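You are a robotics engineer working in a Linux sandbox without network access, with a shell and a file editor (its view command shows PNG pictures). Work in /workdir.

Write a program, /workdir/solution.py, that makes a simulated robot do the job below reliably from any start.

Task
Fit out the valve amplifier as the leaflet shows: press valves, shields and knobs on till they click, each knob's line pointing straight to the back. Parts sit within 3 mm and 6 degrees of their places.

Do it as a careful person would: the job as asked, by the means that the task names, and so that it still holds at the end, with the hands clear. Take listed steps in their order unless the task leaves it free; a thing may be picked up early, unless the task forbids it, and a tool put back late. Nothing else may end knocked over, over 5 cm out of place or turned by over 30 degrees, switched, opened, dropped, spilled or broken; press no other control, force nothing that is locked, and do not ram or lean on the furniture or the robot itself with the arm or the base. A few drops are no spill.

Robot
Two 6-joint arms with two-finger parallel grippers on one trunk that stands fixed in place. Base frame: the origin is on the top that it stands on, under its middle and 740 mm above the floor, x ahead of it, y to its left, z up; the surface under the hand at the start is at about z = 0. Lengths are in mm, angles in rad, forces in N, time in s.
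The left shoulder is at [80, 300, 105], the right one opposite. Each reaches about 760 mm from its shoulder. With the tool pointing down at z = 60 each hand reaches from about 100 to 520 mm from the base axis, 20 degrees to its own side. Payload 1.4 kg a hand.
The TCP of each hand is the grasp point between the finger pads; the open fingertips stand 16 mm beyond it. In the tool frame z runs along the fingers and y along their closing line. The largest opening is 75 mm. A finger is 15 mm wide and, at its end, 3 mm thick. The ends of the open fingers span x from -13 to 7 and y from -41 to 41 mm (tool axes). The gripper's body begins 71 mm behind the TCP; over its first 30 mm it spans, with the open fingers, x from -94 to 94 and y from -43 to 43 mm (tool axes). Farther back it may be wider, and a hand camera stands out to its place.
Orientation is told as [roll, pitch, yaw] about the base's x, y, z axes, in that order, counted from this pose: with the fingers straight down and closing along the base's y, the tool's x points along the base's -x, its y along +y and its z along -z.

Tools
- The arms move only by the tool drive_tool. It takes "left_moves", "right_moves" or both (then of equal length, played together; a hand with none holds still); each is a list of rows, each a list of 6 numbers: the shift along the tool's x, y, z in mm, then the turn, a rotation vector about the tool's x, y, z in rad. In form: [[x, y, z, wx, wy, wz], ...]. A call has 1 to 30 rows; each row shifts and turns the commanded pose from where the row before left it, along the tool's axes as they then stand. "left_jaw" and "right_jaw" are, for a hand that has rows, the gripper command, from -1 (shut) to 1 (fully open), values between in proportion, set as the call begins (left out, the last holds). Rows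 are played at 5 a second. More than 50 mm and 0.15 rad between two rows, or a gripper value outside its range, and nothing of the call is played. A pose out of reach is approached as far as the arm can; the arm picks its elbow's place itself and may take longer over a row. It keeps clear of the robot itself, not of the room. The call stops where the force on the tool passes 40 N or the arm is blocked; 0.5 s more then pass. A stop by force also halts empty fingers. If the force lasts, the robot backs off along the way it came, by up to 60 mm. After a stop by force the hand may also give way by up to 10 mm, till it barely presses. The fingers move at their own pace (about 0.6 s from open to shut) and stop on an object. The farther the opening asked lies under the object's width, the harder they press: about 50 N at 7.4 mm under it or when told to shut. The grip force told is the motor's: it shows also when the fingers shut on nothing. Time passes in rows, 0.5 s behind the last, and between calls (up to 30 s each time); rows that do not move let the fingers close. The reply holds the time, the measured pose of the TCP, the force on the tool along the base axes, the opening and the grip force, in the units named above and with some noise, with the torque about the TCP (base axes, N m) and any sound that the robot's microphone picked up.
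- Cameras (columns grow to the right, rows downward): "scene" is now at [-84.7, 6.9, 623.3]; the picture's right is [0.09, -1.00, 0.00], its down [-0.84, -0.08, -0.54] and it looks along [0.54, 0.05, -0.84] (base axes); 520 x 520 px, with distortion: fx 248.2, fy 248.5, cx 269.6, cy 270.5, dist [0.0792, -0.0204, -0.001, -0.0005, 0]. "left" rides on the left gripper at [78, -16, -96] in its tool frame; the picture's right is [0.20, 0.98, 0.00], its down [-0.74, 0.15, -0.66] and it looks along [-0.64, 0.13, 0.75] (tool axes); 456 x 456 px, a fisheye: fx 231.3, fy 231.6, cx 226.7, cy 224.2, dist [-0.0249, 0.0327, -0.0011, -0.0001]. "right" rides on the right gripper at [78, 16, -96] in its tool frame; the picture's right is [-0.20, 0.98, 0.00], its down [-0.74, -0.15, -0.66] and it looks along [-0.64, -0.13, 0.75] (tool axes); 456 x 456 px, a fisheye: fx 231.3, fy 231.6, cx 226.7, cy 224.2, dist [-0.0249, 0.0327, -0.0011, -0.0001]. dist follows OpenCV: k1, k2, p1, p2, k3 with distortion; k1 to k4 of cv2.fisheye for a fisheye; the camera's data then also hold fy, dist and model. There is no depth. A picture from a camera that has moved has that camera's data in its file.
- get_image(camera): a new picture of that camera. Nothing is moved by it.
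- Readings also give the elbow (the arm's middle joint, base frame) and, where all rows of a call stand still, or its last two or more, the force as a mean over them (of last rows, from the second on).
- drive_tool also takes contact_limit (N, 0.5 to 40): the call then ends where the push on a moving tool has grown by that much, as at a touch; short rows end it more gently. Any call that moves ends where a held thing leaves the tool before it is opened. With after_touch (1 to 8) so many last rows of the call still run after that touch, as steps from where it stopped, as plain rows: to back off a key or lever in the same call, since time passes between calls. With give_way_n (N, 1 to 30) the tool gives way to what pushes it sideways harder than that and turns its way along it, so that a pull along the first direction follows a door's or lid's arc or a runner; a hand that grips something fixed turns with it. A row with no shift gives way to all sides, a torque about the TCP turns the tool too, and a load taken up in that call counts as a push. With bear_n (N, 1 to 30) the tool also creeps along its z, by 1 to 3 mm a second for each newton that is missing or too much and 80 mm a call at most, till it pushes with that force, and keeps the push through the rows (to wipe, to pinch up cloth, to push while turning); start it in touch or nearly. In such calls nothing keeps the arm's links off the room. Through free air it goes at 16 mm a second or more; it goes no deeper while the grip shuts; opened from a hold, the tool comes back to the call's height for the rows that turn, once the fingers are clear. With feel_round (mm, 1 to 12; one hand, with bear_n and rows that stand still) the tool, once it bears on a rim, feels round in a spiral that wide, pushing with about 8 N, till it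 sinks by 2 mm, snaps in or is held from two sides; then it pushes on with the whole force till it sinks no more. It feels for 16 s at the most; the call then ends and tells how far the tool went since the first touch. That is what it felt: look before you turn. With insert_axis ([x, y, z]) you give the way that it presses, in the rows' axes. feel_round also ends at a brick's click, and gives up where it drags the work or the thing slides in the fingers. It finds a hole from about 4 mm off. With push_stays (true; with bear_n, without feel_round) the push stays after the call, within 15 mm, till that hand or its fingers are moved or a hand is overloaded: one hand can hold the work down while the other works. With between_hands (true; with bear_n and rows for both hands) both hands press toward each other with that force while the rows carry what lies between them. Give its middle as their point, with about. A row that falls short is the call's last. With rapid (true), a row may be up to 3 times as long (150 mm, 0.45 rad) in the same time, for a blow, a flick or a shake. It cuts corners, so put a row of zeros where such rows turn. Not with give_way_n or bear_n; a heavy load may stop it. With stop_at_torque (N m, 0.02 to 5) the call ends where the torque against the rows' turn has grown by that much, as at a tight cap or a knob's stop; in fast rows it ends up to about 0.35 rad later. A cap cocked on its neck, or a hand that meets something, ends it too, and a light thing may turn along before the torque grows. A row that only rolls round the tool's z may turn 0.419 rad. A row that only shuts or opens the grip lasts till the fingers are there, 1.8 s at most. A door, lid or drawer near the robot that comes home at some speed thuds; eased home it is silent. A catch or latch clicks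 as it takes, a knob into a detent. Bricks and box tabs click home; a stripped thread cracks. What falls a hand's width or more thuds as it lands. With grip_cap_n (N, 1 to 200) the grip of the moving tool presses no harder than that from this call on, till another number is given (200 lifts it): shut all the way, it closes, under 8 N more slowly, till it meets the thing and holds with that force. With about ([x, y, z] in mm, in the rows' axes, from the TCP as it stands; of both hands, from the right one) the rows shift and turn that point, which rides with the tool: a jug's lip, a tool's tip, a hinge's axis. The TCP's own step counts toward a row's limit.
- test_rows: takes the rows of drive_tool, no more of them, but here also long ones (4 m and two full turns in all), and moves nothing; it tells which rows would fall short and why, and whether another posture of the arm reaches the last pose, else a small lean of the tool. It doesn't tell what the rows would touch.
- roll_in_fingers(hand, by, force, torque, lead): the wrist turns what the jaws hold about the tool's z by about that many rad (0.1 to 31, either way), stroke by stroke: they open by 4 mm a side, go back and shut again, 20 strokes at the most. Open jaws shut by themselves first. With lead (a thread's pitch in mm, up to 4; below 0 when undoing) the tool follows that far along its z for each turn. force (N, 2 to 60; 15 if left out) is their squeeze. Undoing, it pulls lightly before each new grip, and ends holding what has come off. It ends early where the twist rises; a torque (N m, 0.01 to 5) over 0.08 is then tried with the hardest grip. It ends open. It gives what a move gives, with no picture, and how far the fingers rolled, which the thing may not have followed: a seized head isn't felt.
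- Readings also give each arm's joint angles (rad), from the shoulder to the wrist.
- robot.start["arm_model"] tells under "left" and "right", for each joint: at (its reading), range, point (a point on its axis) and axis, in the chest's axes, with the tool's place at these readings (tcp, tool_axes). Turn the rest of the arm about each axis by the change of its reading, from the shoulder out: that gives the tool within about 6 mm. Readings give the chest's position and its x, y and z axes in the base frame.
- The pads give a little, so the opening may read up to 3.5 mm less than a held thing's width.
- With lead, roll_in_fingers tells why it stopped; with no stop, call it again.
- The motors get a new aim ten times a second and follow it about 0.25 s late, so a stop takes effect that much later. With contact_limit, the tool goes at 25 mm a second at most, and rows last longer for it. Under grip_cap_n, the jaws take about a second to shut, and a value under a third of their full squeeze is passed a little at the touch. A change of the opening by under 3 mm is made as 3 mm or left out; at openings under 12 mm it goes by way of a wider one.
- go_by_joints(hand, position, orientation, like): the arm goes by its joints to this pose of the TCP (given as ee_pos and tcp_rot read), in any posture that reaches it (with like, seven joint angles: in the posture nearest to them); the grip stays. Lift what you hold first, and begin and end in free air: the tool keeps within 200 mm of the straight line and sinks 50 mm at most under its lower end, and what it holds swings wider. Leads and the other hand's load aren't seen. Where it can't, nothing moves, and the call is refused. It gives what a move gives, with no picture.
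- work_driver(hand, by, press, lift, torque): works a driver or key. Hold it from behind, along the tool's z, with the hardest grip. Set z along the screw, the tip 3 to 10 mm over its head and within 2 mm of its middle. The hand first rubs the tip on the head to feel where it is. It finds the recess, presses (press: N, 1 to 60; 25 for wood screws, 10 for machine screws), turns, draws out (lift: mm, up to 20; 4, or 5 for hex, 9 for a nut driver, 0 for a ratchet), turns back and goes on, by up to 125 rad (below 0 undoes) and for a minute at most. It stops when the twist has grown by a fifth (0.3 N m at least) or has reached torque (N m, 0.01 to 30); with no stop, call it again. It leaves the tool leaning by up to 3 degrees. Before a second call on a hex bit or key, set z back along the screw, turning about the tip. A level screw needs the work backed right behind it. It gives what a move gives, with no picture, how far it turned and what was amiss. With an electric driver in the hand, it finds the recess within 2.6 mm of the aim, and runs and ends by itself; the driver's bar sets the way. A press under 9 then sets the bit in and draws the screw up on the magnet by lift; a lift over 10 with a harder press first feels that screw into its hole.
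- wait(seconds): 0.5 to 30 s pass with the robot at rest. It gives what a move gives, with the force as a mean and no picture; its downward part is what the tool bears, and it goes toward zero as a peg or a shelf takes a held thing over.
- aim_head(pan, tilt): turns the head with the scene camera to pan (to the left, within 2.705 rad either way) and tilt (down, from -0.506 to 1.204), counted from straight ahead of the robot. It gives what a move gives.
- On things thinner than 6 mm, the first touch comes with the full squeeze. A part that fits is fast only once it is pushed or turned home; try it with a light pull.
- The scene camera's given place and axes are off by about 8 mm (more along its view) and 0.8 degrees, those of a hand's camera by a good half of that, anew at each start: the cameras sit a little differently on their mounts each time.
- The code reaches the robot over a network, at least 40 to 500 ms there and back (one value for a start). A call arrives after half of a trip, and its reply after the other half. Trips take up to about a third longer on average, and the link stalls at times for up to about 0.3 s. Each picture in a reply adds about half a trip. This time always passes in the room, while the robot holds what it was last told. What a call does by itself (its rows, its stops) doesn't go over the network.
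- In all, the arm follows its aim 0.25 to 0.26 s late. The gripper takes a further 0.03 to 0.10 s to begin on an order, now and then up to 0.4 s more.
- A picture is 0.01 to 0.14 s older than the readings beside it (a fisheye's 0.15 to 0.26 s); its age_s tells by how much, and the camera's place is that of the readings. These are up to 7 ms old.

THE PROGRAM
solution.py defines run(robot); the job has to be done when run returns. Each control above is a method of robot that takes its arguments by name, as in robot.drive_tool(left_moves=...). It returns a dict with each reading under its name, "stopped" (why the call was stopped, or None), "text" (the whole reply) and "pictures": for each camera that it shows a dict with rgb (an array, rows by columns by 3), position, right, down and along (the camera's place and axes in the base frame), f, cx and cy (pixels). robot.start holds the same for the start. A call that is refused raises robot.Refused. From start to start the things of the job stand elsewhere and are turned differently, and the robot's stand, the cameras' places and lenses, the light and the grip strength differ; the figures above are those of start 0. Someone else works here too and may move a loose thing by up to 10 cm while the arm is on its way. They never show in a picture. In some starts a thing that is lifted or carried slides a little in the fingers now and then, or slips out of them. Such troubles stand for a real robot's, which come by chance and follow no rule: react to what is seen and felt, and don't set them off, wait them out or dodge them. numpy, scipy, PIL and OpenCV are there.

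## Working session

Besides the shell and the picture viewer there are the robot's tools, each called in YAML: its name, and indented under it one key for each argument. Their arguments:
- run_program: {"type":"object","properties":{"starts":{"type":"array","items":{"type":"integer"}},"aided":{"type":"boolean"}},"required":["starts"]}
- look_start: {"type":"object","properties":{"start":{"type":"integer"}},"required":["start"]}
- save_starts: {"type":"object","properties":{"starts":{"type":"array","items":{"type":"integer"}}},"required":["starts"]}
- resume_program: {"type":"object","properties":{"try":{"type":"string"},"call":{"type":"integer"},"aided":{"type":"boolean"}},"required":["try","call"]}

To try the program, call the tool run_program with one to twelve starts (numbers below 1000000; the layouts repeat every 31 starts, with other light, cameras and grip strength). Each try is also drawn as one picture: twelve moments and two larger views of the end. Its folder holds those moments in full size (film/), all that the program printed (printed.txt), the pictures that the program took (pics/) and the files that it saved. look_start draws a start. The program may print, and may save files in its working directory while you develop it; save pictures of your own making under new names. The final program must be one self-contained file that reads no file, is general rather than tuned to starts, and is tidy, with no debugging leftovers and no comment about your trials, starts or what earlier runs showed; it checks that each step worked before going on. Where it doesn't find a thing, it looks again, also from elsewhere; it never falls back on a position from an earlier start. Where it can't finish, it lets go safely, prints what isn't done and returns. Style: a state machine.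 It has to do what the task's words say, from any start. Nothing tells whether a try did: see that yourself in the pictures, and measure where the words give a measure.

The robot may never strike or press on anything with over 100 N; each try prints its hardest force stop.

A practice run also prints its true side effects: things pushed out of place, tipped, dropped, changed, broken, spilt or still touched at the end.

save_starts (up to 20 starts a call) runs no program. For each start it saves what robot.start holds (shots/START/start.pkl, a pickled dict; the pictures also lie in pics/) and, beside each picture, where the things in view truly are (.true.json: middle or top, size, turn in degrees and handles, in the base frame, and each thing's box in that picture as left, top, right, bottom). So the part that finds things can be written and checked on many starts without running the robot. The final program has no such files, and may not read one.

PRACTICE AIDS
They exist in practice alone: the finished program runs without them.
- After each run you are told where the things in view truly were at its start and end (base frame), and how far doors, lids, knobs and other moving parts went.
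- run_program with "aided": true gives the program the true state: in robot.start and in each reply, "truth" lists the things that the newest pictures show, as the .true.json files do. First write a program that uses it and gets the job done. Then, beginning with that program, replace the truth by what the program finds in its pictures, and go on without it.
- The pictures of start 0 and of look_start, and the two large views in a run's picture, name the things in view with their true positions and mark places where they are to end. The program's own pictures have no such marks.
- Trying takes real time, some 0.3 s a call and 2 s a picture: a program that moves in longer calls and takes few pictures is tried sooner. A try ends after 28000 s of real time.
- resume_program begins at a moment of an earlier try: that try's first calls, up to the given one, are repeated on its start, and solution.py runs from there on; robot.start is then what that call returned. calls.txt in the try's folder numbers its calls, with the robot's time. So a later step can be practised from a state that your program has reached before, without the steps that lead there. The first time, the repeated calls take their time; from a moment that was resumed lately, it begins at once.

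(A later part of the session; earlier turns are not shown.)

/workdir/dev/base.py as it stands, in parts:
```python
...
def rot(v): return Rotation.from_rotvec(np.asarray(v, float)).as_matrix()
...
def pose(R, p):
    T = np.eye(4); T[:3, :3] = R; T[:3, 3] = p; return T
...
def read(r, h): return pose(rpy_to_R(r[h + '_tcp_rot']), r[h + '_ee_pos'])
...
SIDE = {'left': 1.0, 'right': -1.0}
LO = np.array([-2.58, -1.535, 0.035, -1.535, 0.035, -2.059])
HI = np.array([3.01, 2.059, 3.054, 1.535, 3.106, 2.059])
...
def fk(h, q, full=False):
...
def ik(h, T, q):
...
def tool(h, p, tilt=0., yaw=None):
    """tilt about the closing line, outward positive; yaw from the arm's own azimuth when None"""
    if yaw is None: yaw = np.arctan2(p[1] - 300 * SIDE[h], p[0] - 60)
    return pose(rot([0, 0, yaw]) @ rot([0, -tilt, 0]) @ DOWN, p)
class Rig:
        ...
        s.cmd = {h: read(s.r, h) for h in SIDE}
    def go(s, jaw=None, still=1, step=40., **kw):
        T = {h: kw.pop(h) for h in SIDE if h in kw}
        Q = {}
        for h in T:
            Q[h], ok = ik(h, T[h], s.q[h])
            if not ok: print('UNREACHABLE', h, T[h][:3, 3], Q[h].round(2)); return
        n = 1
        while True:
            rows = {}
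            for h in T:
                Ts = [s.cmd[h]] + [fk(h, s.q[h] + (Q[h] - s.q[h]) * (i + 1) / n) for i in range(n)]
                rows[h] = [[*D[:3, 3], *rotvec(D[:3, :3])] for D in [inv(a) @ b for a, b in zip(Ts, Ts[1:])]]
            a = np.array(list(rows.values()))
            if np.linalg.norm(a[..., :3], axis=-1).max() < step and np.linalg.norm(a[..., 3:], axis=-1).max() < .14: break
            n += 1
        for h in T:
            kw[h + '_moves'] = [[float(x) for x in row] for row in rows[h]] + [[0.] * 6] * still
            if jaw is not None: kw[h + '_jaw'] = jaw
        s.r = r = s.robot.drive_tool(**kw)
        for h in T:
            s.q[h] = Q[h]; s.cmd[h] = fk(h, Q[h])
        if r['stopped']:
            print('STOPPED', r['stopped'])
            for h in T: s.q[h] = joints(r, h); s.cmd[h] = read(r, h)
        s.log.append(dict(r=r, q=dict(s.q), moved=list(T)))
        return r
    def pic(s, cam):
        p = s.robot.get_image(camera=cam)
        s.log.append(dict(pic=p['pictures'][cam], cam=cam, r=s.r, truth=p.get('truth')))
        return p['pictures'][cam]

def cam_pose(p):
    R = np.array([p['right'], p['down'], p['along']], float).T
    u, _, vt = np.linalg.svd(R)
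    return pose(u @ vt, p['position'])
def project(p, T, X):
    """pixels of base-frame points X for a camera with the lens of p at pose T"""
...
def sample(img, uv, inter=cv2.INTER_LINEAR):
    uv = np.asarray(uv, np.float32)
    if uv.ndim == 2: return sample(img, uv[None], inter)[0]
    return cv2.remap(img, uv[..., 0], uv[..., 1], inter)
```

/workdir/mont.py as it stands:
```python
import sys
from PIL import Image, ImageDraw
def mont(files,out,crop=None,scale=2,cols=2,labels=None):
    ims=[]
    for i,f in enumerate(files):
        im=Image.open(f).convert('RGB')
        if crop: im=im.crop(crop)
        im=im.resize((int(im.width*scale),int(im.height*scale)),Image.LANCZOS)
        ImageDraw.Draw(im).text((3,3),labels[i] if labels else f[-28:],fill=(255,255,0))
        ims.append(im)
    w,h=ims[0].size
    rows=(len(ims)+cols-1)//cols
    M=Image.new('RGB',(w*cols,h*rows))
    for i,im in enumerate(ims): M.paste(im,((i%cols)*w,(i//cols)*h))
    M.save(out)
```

View /tmp/a.png

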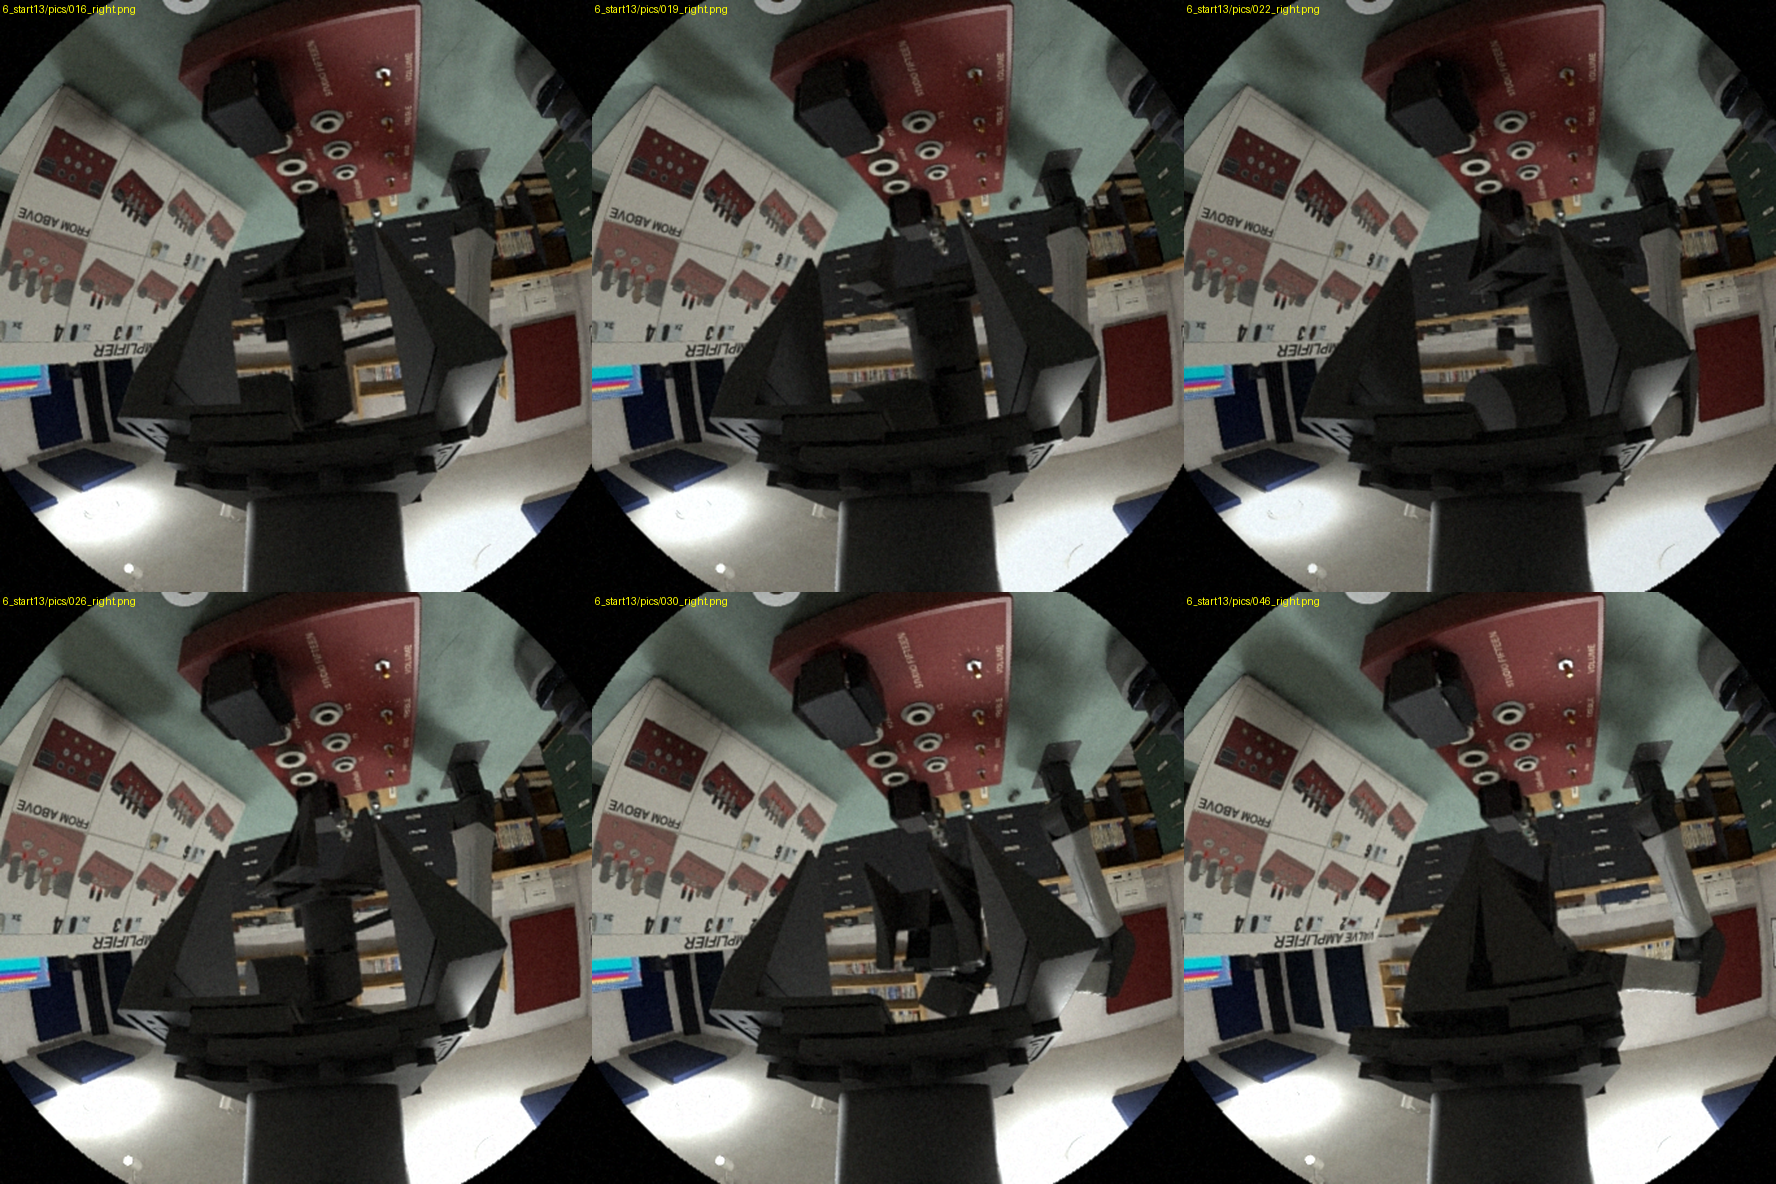

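View /tmp/b.png

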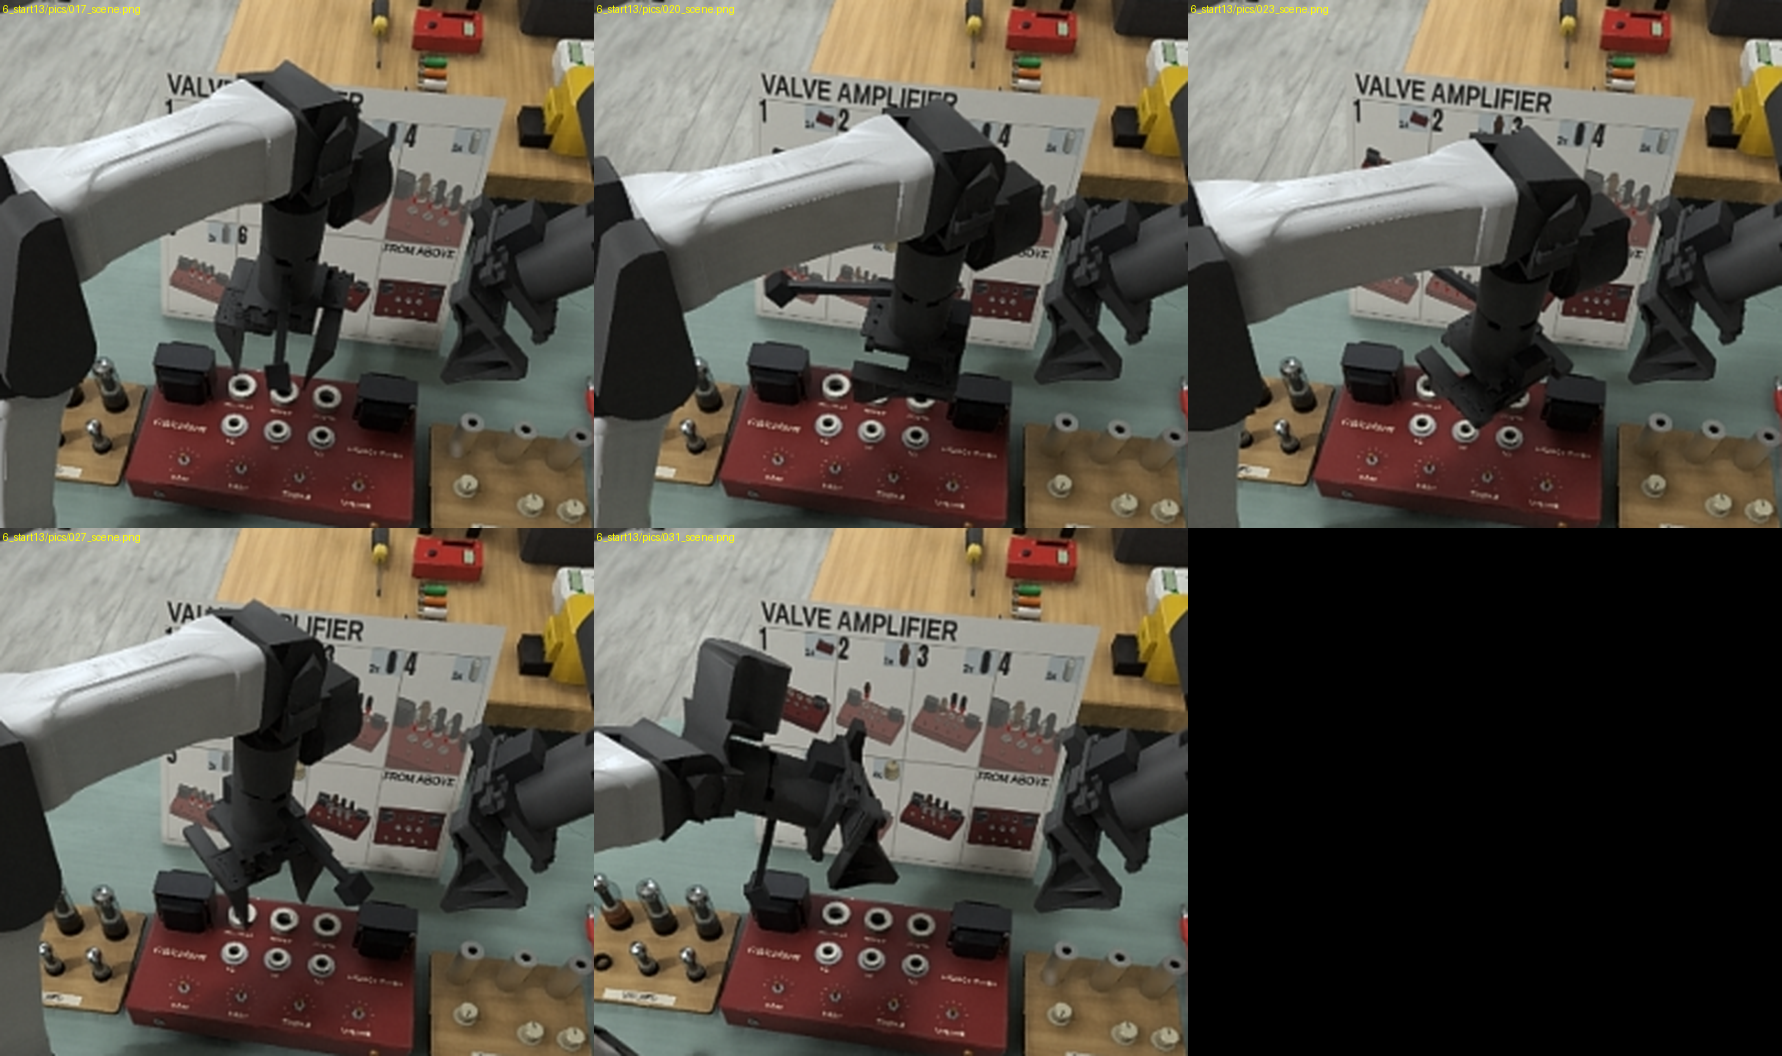

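```bash
cd /workdir; cat >> dev/base.py <<'E'

UPPER, FORE, FORE_BEND = 264.0, np.hypot(245, 60), np.arctan2(60, 245)
def ikc(h, T):
    """closed-form joint angles for tool poses T (..., 4, 4) and their margin to the joint limits"""
    s = SIDE[h]
    x, z = T[..., :3, 0], T[..., :3, 2]
    w = T[..., :3, 3] - 166.3 * z - 44.0 * x - [60, 300 * s, 105]
    az = np.arctan2(w[..., 1], w[..., 0])
    u = np.stack([np.cos(az), np.sin(az), 0 * az], -1); v = np.stack([-np.sin(az), np.cos(az), 0 * az], -1)
    side = np.arcsin(np.clip((z * v).sum(-1), -1, 1))
    pitch = np.arctan2(-z[..., 2], (z * u).sum(-1))
    n = u * np.sin(pitch)[..., None] + np.array([0, 0, 1.]) * np.cos(pitch)[..., None]
    roll = np.arctan2((x * np.cross(z, -n)).sum(-1), -(x * n).sum(-1))
    r = np.hypot(w[..., 0], w[..., 1]) - 20 - 74 * np.cos(pitch); up = w[..., 2] + 74 * np.sin(pitch)
    d = np.hypot(r, up)
    c = (UPPER ** 2 + d * d - FORE ** 2) / (2 * UPPER * d)
    q1 = np.arctan2(r, up) - np.arccos(np.clip(c, -1, 1))
    fore = np.arctan2(UPPER * np.cos(q1) - up, r - UPPER * np.sin(q1)) + FORE_BEND
    q = np.stack([-s * az, q1, np.pi / 2 + fore - q1, pitch - fore, np.pi / 2 + s * side, -s * roll], -1)
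    m = np.minimum(q - LO, HI - q).min(-1)
    return q, np.where(np.abs(c) < 0.995, m, -1.0)
E
cat > /tmp/l.py <<'E'
import sys
sys.path.insert(0,'dev')
from base import *
rng=np.random.default_rng(0)
for h in SIDE:
  for i in range(6):
    q=np.array([0,.4,1.3,.7,1.57,0])+rng.uniform(-.6,.6,6)
    q2,m=ikc(h,fk(h,q)); print(np.abs(q-q2).max().round(4),m.round(2),end='; ')
E
python3 /tmp/l.py
python3 - <<'E'
import re
s=open('/workdir/dev/base.py').read()
s=s.replace("Q[h], ok = ik(h, T[h], s.q[h])","Q[h], ok = ikc(h, T[h]); ok = ok > 0.01")
s=s.replace("        s.r = r = s.robot.drive_tool(**kw)\n","""        if test:
            t = s.robot.test_rows(**{k: v for k, v in kw.items() if 'moves' in k})['text']
            if 'short' in t: print('SKIP', [T[h][:3, 3] for h in T], t[:150]); return
        s.r = r = s.robot.drive_tool(**kw)
        if 'out of reach' in r['text']: print('SHORT', [l for l in r['text'].split('\\n') if 'reach' in l])
""")
s=s.replace("step=40., **kw","step=40., test=True, **kw")
open('/workdir/dev/base.py','w').write(s)
E
cat dev/base.py > solution.py; cat >> solution.py <<'E'

def run(robot):
    g = Rig(robot)
    rng = np.random.default_rng(int(robot.start['pictures']['scene']['f'] * 10))
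    g.log.append(dict(start={k: v for k, v in robot.start.items()}))
    def both(x, y, z, t=0, yaw=None, pics=True, jaw=None, still=2):
        r = g.go(left=tool('left', [x, y, z], t, yaw), right=tool('right', [x, -y, z], t, None if yaw is None else -yaw), still=still, jaw=jaw)
        if r and pics: g.pic('left'); g.pic('right')
    both(380, 300, 170, .25)
    both(420, 300, 200, .6, pics=False)
    for j in (1, 0.3, -0.3, -0.8):
        both(420, 300, 200, .6, jaw=j, still=4)
    both(330, 300, 190, .2, jaw=1)
    both(260, 300, 170, 0.0)
    both(270, 340, 170, 0.0, 1.3)
    both(270, 420, 170, 0.1, 1.3)
    both(200, 520, 190, 0.2)
    robot.aim_head(pan=0.0, tilt=1.15); g.pic('scene')
    robot.aim_head(pan=0.6, tilt=1.15); g.pic('scene')
    robot.aim_head(pan=-0.6, tilt=1.15); g.pic('scene')
    robot.aim_head(pan=0.0, tilt=1.0)
    both(270, 300, 170, 0.0, -1.3)
    both(250, 190, 175, 0.1, -1.3)
    both(300, 300, 190, 0.2, pics=False)
    for h in SIDE:
        n = 0
        while n < 12:
            p = [rng.uniform(220, 380), rng.uniform(-130, 100) * SIDE[h] , rng.uniform(160, 210)]
            T = tool(h, p, rng.uniform(-.1, .7)) @ pose(rot([rng.uniform(-.4, .4), 0, 0]) @ rot([0, 0, rng.uniform(-1, 1)]), [0, 0, 0])
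            if ikc(h, T)[1] < .05 or (T @ [78, 0, -96, 1])[2] < 160 or (T @ [-94, 0, -71, 1])[2] < 160: continue
            n += 1
            if g.go(**{h: T}, still=2): g.pic(h)
        g.go(**{h: tool(h, [300, 330 * SIDE[h], 190], .3)})
    pickle.dump(g.log, open('log.pkl', 'wb'))
E
```

```text
0.0003 0.71; 0.0002 0.31; 0.0003 1.1; 0.0005 0.7; 0.0002 0.26; 0.0006 0.57; 0.0003 1.01; 0.0004 0.37; 0.0003 1.08; 0.0003 0.48; 0.0007 0.74; 0.0003 1.1; 
```

run_program:
  starts: [5,9]
  aided: true

```text
start 5: the program ran to its end; ended at 117 s after 135 calls; force stops 0; side effects: none; picture: runs/007_start5/film.png
truly, at the start (base frame, mm): small preamp valve middle [257.0, 307.0, 39.0], turned -90.0 degrees; small preamp valve middle [257.0, 245.0, 39.0], turned -90.0 degrees; small preamp valve middle [147.0, 256.0, 10.0], turned 0.0 degrees; valve shield middle [373.0, -300.0, 22.0], turned -3.0 degrees; valve shield middle [320.0, -329.0, 23.0], turned -40.0 degrees; valve shield middle [359.0, -407.0, 23.0], turned -37.0 degrees; power valve middle [327.0, 245.0, 53.0], turned -90.0 degrees; power valve middle [327.0, 183.0, 53.0], turned -90.0 degrees; rectifier valve middle [327.0, 307.0, 55.0], turned -90.0 degrees; control knob middle [278.0, -278.0, 18.0], turned -77.0 degrees; control knob middle [255.0, -368.0, 18.0], turned -90.0 degrees; control knob middle [255.0, -414.0, 18.0], turned -90.0 degrees; valve board middle [285.0, 245.0, 11.0], turned -90.0 degrees; knob board middle [285.0, -345.0, 5.0], turned -90.0 degrees; red patch plug middle [444.0, -465.0, 7.0], turned -90.0 degrees; red patch lead middle [329.0, -485.0, 3.0]
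truly, at the end (base frame, mm): small preamp valve middle [257.0, 307.0, 39.0], turned -90.0 degrees; small preamp valve middle [257.0, 245.0, 39.0], turned -90.0 degrees; small preamp valve middle [147.0, 256.0, 10.0], turned 0.0 degrees; valve shield middle [373.0, -300.0, 22.0], turned -3.0 degrees; valve shield middle [320.0, -329.0, 23.0], turned -40.0 degrees; valve shield middle [359.0, -407.0, 23.0], turned -37.0 degrees; power valve middle [327.0, 245.0, 53.0], turned -90.0 degrees; power valve middle [327.0, 183.0, 53.0], turned -90.0 degrees; rectifier valve middle [327.0, 307.0, 55.0], turned -90.0 degrees; control knob middle [278.0, -278.0, 18.0], turned -77.0 degrees; control knob middle [171.0, -377.0, 9.0], turned -80.0 degrees; control knob middle [255.0, -368.0, 18.0], turned -90.0 degrees; control knob middle [255.0, -414.0, 18.0], turned -90.0 degrees; knob board middle [285.0, -345.0, 5.0], turned -90.0 degrees; valve board middle [285.0, 245.0, 11.0], turned -90.0 degrees; red patch lead middle [329.0, -485.0, 3.0]

start 9: the program ran to its end; ended at 113 s after 135 calls; force stops 0; side effects: none; picture: runs/007_start9/film.png
truly, at the start (base frame, mm): small preamp valve middle [143.0, 251.0, 16.0], turned -140.0 degrees; small preamp valve middle [207.0, 195.0, 39.0], turned -90.0 degrees; small preamp valve middle [207.0, 133.0, 39.0], turned -90.0 degrees; valve shield middle [260.0, -319.0, 23.0], turned -30.0 degrees; valve shield middle [323.0, -402.0, 21.0], turned 1.0 degrees; valve shield middle [287.0, -471.0, 23.0], turned 32.0 degrees; power valve middle [277.0, 195.0, 53.0], turned -90.0 degrees; power valve middle [277.0, 133.0, 53.0], turned -90.0 degrees; rectifier valve middle [277.0, 257.0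, 55.0], turned -90.0 degrees; control knob middle [199.0, -329.0, 18.0], turned -88.0 degrees; control knob middle [221.0, -460.0, 18.0], turned -62.0 degrees; control knob middle [90.0, -468.0, 9.0], turned -135.0 degrees; valve board middle [235.0, 195.0, 11.0], turned -90.0 degrees; knob board middle [232.0, -396.0, 5.0], turned -88.0 degrees; amplifier leaflet middle [545.0, -100.0, 133.0], turned -90.0 degrees; red patch plug middle [394.0, -515.0, 7.0], turned -90.0 degrees
truly, at the end (base frame, mm): small preamp valve middle [143.0, 251.0, 16.0], turned -140.0 degrees; small preamp valve middle [207.0, 195.0, 39.0], turned -90.0 degrees; small preamp valve middle [207.0, 133.0, 39.0], turned -90.0 degrees; valve shield middle [260.0, -319.0, 23.0], turned -30.0 degrees; valve shield middle [323.0, -402.0, 21.0], turned 1.0 degrees; valve shield middle [287.0, -471.0, 23.0], turned 32.0 degrees; power valve middle [277.0, 195.0, 53.0], turned -90.0 degrees; power valve middle [277.0, 133.0, 53.0], turned -90.0 degrees; rectifier valve middle [277.0, 257.0, 55.0], turned -90.0 degrees; control knob middle [199.0, -329.0, 18.0], turned -88.0 degrees; control knob middle [221.0, -460.0, 18.0], turned -62.0 degrees; control knob middle [143.0, -417.0, 14.0], turned 10.0 degrees; control knob middle [90.0, -468.0, 9.0], turned -135.0 degrees; knob board middle [232.0, -396.0, 5.0], turned -88.0 degrees; valve board middle [235.0, 195.0, 11.0], turned -90.0 degrees; red patch plug middle [394.0, -515.0, 7.0], turned -90.0 degrees
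```

```bash
cd /workdir; cat runs/007_start9/printed.txt; python3 -c "
from mont import *
import glob
f=sorted(glob.glob('runs/007_start9/pics/*.png'))[3:]
print([x[-13:-4] for x in f])
mont([f[i] for i in [10,11,12,13,14,15,16,17,20,23,24,25]],'/tmp/a.png',scale=1,cols=4)
"
```

```text
['/003_left', '004_right', '/010_left', '011_right', '/014_left', '015_right', '/018_left', '019_right', '/023_left', '024_right', '/027_left', '028_right', '/031_left', '032_right', '/036_left', '037_right', '/040_left', '041_right', '/044_left', '045_right', '048_scene', '050_scene', '052_scene', '/057_left', '058_right', '/061_left', '062_right', '/068_left', '/072_left', '/075_left', '/079_left', '/082_left', '/085_left', '/089_left', '/092_left', '/095_left', '/099_left', '/102_left', '/106_left', '112_right', '115_right', '119_right', '122_right', '126_right', '129_right', '133_right', '136_right', '140_right', '143_right', '146_right', '150_right']
```

View /tmp/a.png

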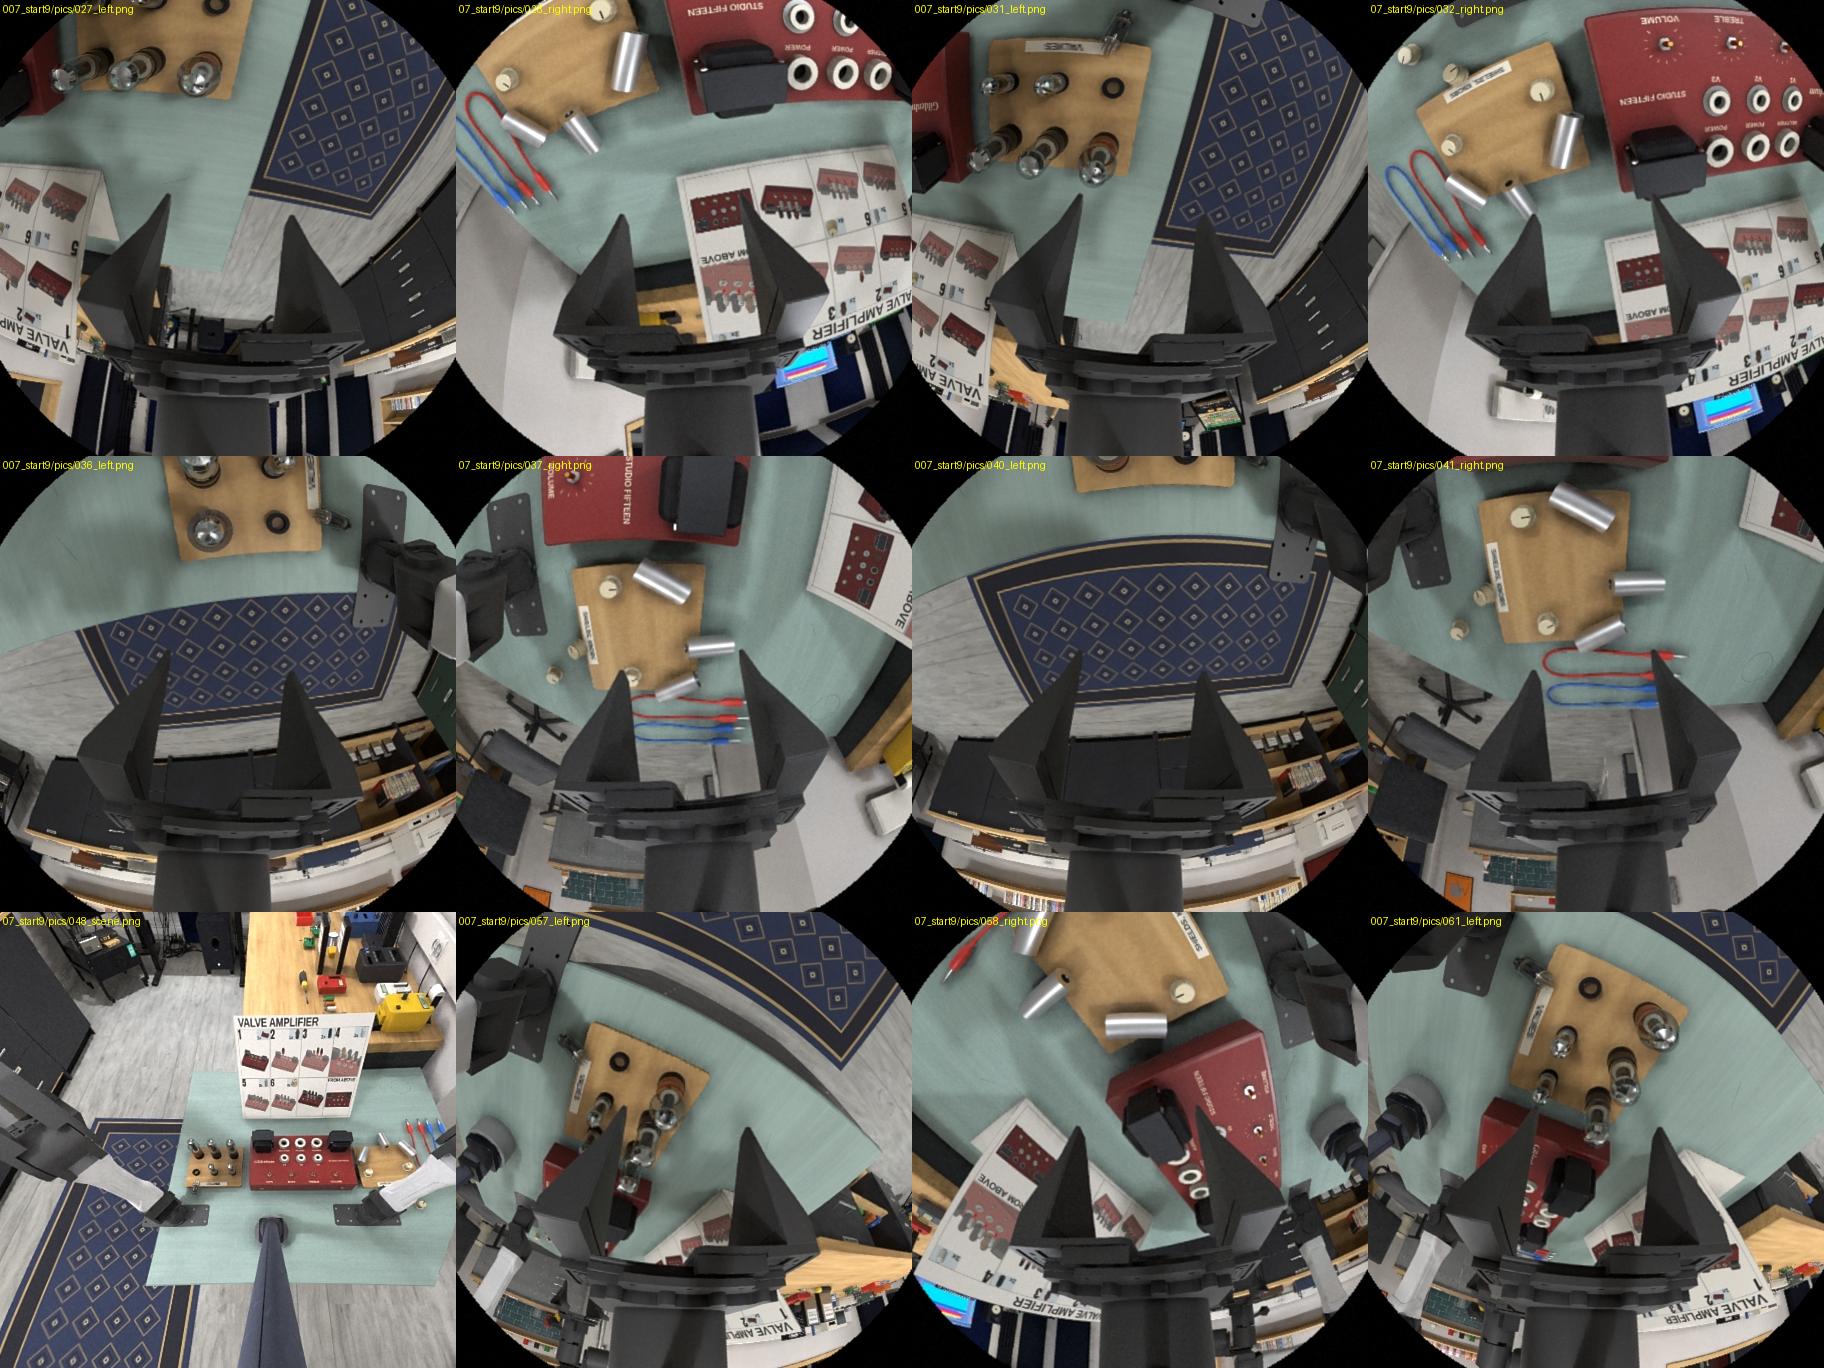

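```bash
cd /workdir; cat > dev/mkmap.py <<'E'
import pickle,sys
sys.path.insert(0,'dev')
from base import *
from PIL import Image
from scipy.optimize import least_squares
np.set_printoptions(precision=2,suppress=True,linewidth=200)
Z=50.
log=pickle.load(open('runs/005_start0/log.pkl','rb'))
P=[e['pic'] for e in log if 'pic' in e]
# hand picks in the rectified views (col,row): V1 V2 V3 RECT POW1 POW2 GAIN BASS TREBLE VOLUME Gild STUDIO
picks={4:{'V1':(223,273),'V2':(332,273),'V3':(438,272),'R':(220,165),'P1':(328,166),'P2':(433,167),'B':(268,396),'T':(406,392),'Vo':(538,389),'Gi':(84,247),'S':(560,246)},
5:{'V1':(992-760,268),'V2':(1111-760,267),'V3':(1223-760,266),'R':(991-760,151),'P1':(1108-760,154),'T':(1187-760,395),'Vo':(1326-760,390),'S':(1348-760,239)},
11:{'V1':(220,722-460),'V2':(338,722-460),'V3':(457,723-460),'R':(221,608-460),'P1':(341,612-460),'P2':(455,615-460),'G':(99,859-460),'B':(264,854-460),'T':(418,850-460),'Vo':(561,847-460),'S':(587,699-460)},
12:{'V1':(984-760,722-460),'V2':(1105-760,723-460),'V3':(1220-760,722-460),'R':(984-760,608-460),'P1':(1103-760,612-460),'P2':(1216-760,615-460),'S':(1346-760,697-460)}}
names=sorted({k for v in picks.values() for k in v})
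obs=[];X0={}
for i,v in picks.items():
    for k,(c,r) in v.items():
        X=np.array([400-r/2,240-c/2,Z]);obs.append((i,k,project(P[i],cam_pose(P[i]),X)));X0.setdefault(k,X[:2]-[285,50])
ids=list(picks)
A=pose(np.eye(3),[-285,-50,0])
def un(x):
    T={i:A@cam_pose(P[i])@pose(rot(x[6*j:6*j+3]),x[6*j+3:6*j+6]) for j,i in enumerate(ids)}
    return T,{k:np.r_[x[24+2*j:26+2*j],Z] for j,k in enumerate(names)}
def f(x):
    T,X=un(x)
    return np.concatenate([project(P[i],T[i],X[k])-uv for i,k,uv in obs]+[x[:24]*np.tile([1,1,1,.01,.01,.01],4),[X['V2'][1],X['V1'][0]-X['V3'][0],X['V1'][1]-X['V3'][1]-112]])
r=least_squares(f,np.r_[np.zeros(24),np.concatenate([X0[k] for k in names])])
T,X=un(r.x);print(np.abs(r.fun).max(),{k:v[:2].round(1).tolist() for k,v in X.items()});print(r.x[:24].reshape(4,6)*[57,57,57,1,1,1])
gx,gy=np.meshgrid(np.arange(110,-110,-.5),np.arange(190,-190,-.5),indexing='ij')
out=[sample(P[i]['rgb'],project(P[i],T[i],np.stack([gx,gy,0*gx+Z],-1))) for i in ids]
pickle.dump(T,open('/tmp/boot.pkl','wb'))
Image.fromarray(np.vstack([np.hstack(out[:2]),np.hstack(out[2:])])).save('/tmp/a.png')
E
python3 dev/mkmap.py
```

```text
1.1531794887768854 {'B': [-75.4, 34.8], 'G': [-76.0, 105.9], 'Gi': [-0.7, 123.2], 'P1': [40.5, -0.6], 'P2': [40.8, -56.8], 'R': [40.6, 55.1], 'S': [-0.8, -124.3], 'T': [-75.1, -36.2], 'V1': [-13.9, 55.3], 'V2': [-14.0, 0.0], 'V3': [-13.9, -56.7], 'Vo': [-75.4, -107.4]}
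[[-3.6  -2.75 -1.09 -5.92 -3.44  8.35]
 [-3.97 -2.7  -1.35 -4.75 -6.16 11.75]
 [-1.78 -3.76 -2.25 -7.99 -8.02  2.84]
 [-0.58 -3.33 -2.78 -8.1  -4.12  0.56]]
```

View /tmp/a.png

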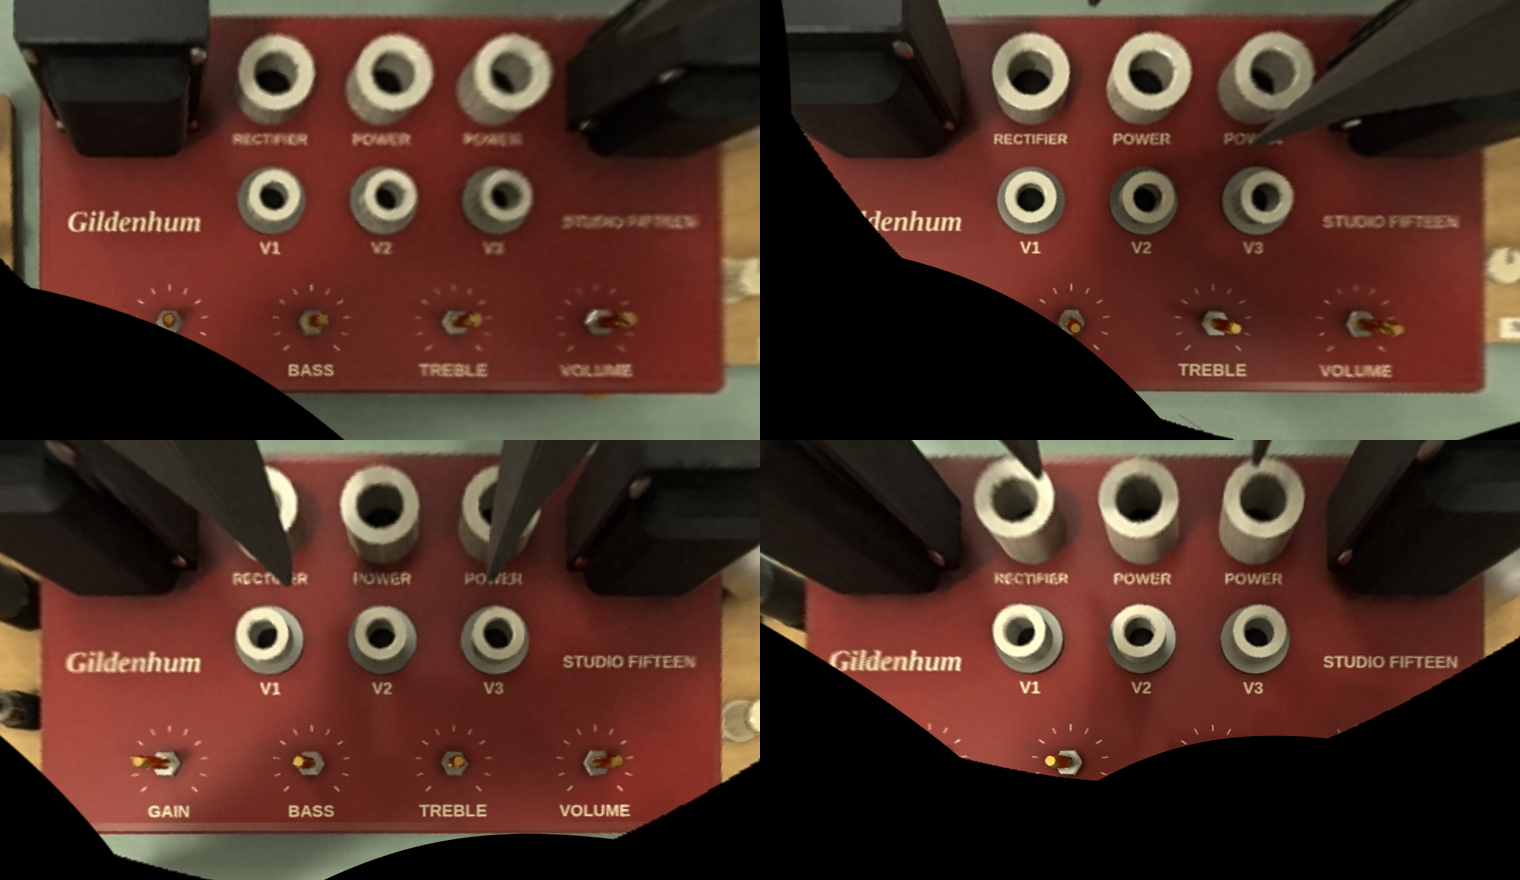

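```bash
cd /workdir; cat > dev/amp.py <<'E'
from base import *
from scipy.optimize import least_squares
DECK = 50.0
RES = 0.5
X_TOP, Y_TOP = 50.0, 170.0      # the map's corner
MAP_H, MAP_W = 290, 680
def to_rc(x, y): return (X_TOP - x) / RES, (Y_TOP - y) / RES
WORDS = [(-8.2, 140, 9, 18), (-8.2, 124, 9, 14), (-8.2, 106, 9, 18), (-8.2, -106, 6, 18), (-8.2, -124, 6, 14), (-8.2, -142, 6, 18),
         (33, 56, 5, 22), (33, 0, 5, 18), (33, -56, 5, 18), (-21.5, 56, 5.5, 9), (-21.5, 0, 5.5, 9), (-21.5, -56, 5.5, 9),
         (-83, 107, 6, 15), (-83, 35.7, 6, 15), (-83, -35.7, 6, 20), (-83, -107, 6, 21)]
for y in (107, 35.7, -35.7, -107):
    WORDS += [(-44, y, 7, 15), (-60, y + 16, 15, 6), (-60, y - 16, 15, 6)]
def ink_of(rgb):
    return rgb[..., 1].astype(np.float32)
def rectify(p, T, img, pad=0., res=RES):
    gx, gy = np.meshgrid(X_TOP + pad - res * np.arange(int((MAP_H * RES + 2 * pad) / res)), Y_TOP + pad - res * np.arange(int((MAP_W * RES + 2 * pad) / res)), indexing='ij')
    uv = project(p, T, np.stack([gx, gy, 0 * gx + DECK], -1))
    return sample(img, uv, cv2.INTER_CUBIC), uv
def peak(m):
    _, v, _, (c, r) = cv2.minMaxLoc(m)
    if not (0 < r < m.shape[0] - 1 and 0 < c < m.shape[1] - 1): return -1, 0, 0
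    f = lambda a, b, c: 0.5 * (a - c) / min(a - 2 * b + c, -1e-9)
    return v, r + f(*m[r - 1:r + 2, c]), c + f(*m[r, c - 1:c + 2])
def match(p, T, M, pad, thr=.55):
    I, uv = rectify(p, T, ink_of(p['rgb']), pad)
    n = int(pad / RES); out = []
    for k, (x, y, hx, hy) in enumerate(WORDS):
        r0, c0 = (int(round(v)) for v in to_rc(x + hx, y + hy)); r1, c1 = (int(round(v)) for v in to_rc(x - hx, y - hy))
        u = project(p, T, np.array([x, y, DECK]))
        if np.hypot(u[0] - p['cx'], u[1] - p['cy']) > 265 or u.min() < 5 or u.max() > p['rgb'].shape[0] - 5: continue
        v, r, c = peak(cv2.matchTemplate(I[r0:r1 + 2 * n, c0:c1 + 2 * n], M[r0:r1, c0:c1], cv2.TM_CCOEFF_NORMED))
        if v > thr: out.append((k, project(p, T, np.array([x - (r - n) * RES, y - (c - n) * RES, DECK])), v))
    return out
def nudge(T, x): return T @ pose(cv2.Rodrigues(np.asarray(x[:3], float))[0], x[3:])
def pnp(p, T, X, uv, scale=1., prior=.3):
    f = lambda x: np.r_[(project(p, nudge(T, x), X) - uv).ravel(), x * np.array([10, 10, 10, .07, .07, .07]) * prior]
    r = least_squares(f, np.zeros(6), loss='cauchy', f_scale=scale, x_scale=[.01] * 3 + [1] * 3)
    return nudge(T, r.x), np.linalg.norm(r.fun[:-6].reshape(-1, 2), axis=1)
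WX = np.array([[w[0], w[1], DECK] for w in WORDS])
def track(p, T, M, first=22.):
    Mb = cv2.GaussianBlur(M, (0, 0), 1.5)
    for pad, sc, thr in ((first, 6, .5), (8, 2, .5), (3, .5, .55), (2, .4, .55)):
        m = match(p, T, Mb if pad > 5 else M, pad, thr)
        if len(m) < 5: return None, []
        T, e = pnp(p, T, WX[[a[0] for a in m]], np.array([a[1] for a in m]), sc, 1 if pad > 5 else .1)
    return T, [(a[0], a[1], a[2], b) for a, b in zip(m, e) if b < 1.0]
E
cat > dev/mkmap2.py <<'E'
import pickle,sys,glob
sys.path.insert(0,'dev')
from amp import *
from PIL import Image
np.set_printoptions(precision=2,suppress=True,linewidth=200)
log=pickle.load(open('runs/005_start0/log.pkl','rb'))
P=[e['pic'] for e in log if 'pic' in e]
B=pickle.load(open('/tmp/boot.pkl','rb'))
S=pose(np.eye(3),[-7.5,.5,0])
def build(items):
    num=[];W=[]
    for p,T,good in items:
        I,uv=rectify(p,T,ink_of(p['rgb']))
        bg=cv2.medianBlur(np.clip(I,0,255).astype(np.uint8),31).astype(np.float32)
        du=np.linalg.norm(np.gradient(uv,axis=0),axis=-1);dv=np.linalg.norm(np.gradient(uv,axis=1),axis=-1)
        w=np.zeros_like(I);J=np.zeros_like(I)
        for k,v in good:
            x,y,hx,hy=WORDS[k];r0,c0=(int(round(v)) for v in to_rc(x+hx,y+hy));r1,c1=(int(round(v)) for v in to_rc(x-hx,y-hy))
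            w[r0:r1,c0:c1]=v
        w*=np.minimum(np.minimum(du,dv),.8)**4
        num.append(np.clip((I-bg)/(bg+5),-.3,5));W.append(w)
    num=np.array(num);W=np.array(W)
    return ((num*W).sum(0)/(W.sum(0)+1e-9)).astype(np.float32)
T=S@B[11]
M=build([(P[11],T,[(k,1) for k in range(len(WORDS)) if k not in(6,7,8)]),(P[5],S@B[5],[(6,1),(7,1)]),(P[12],S@B[12],[(8,1)])])
pics=[(P[i],pose(np.eye(3),[-285,-50,0])@cam_pose(P[i])) for i in range(4,14)]
for d,o in(('007_start5',[-285,50,0]),('007_start9',[-235,100,0])):
    for e in pickle.load(open(f'runs/{d}/log.pkl','rb')):
        if 'pic' in e and e['cam']!='scene': pics.append((e['pic'],pose(np.eye(3),o)@cam_pose(e['pic'])))
first=25
for it in range(3):
    res=[]
    for p,T in pics:
        T2,m=track(p,T,M,first)
        if len(m)>=10: res.append((p,T2,m))
    print(len(res),[len(r[2]) for r in res],np.mean([a[3] for r in res for a in r[2]]))
    first=8;pics=[(p,T) for p,T,m in res]
    n=len(res);K=len(WORDS)
    def f(x):
        X=WX+np.c_[x[6*n:].reshape(K,2),np.zeros(K)]
        d=x[6*n:].reshape(K,2)
        return np.concatenate([(project(p,nudge(T,x[6*i:6*i+6]),X[[a[0] for a in m]])-[a[1] for a in m]).ravel() for i,(p,T,m) in enumerate(res)]+[d.ravel()*.05])
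    r=least_squares(f,np.zeros(6*n+2*K),loss='soft_l1',f_scale=.3,x_scale='jac',max_nfev=8)
    print('rms',np.sqrt(np.mean(r.fun**2)),np.abs(r.x[6*n:]).max())
    M=build([(p,nudge(T,r.x[6*i:6*i+6]),[(a[0],max(a[2]-.6,.01)**2) for a in m]) for i,(p,T,m) in enumerate(res)])
    pics=[(p,nudge(T,r.x[6*i:6*i+6])) for i,(p,T,m) in enumerate(res)]
pickle.dump((M,pics),open('dev/map0.pkl','wb'))
Image.fromarray(np.clip(M*90+20,0,255).astype(np.uint8)).resize((1360,580)).save('/tmp/a.png')
E
time python3 dev/mkmap2.py
```

```text
38 [23, 19, 18, 21, 22, 18, 28, 14, 14, 12, 11, 10, 14, 26, 19, 12, 20, 25, 25, 21, 18, 27, 24, 22, 14, 17, 27, 27, 11, 14, 19, 11, 19, 21, 15, 13, 18, 11] 0.10626190361273286
rms 0.06668863557062604 0.24303548021794252
38 [23, 19, 18, 21, 22, 19, 28, 14, 15, 12, 15, 10, 14, 26, 21, 12, 20, 25, 25, 20, 18, 27, 24, 22, 14, 17, 27, 27, 11, 14, 19, 12, 18, 21, 15, 12, 18, 11] 0.08222307202392086
rms 0.06468131676343201 0.11017518972671542
38 [23, 19, 18, 21, 22, 19, 28, 14, 15, 12, 15, 10, 14, 26, 21, 12, 20, 25, 25, 20, 18, 27, 24, 22, 14, 17, 27, 27, 11, 14, 19, 12, 18, 21, 15, 12, 18, 11] 0.0819317727488373
rms 0.0648885520377812 0.10319769489293687
real	0m28.519s
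user	0m28.975s
sys	0m2.825s
```

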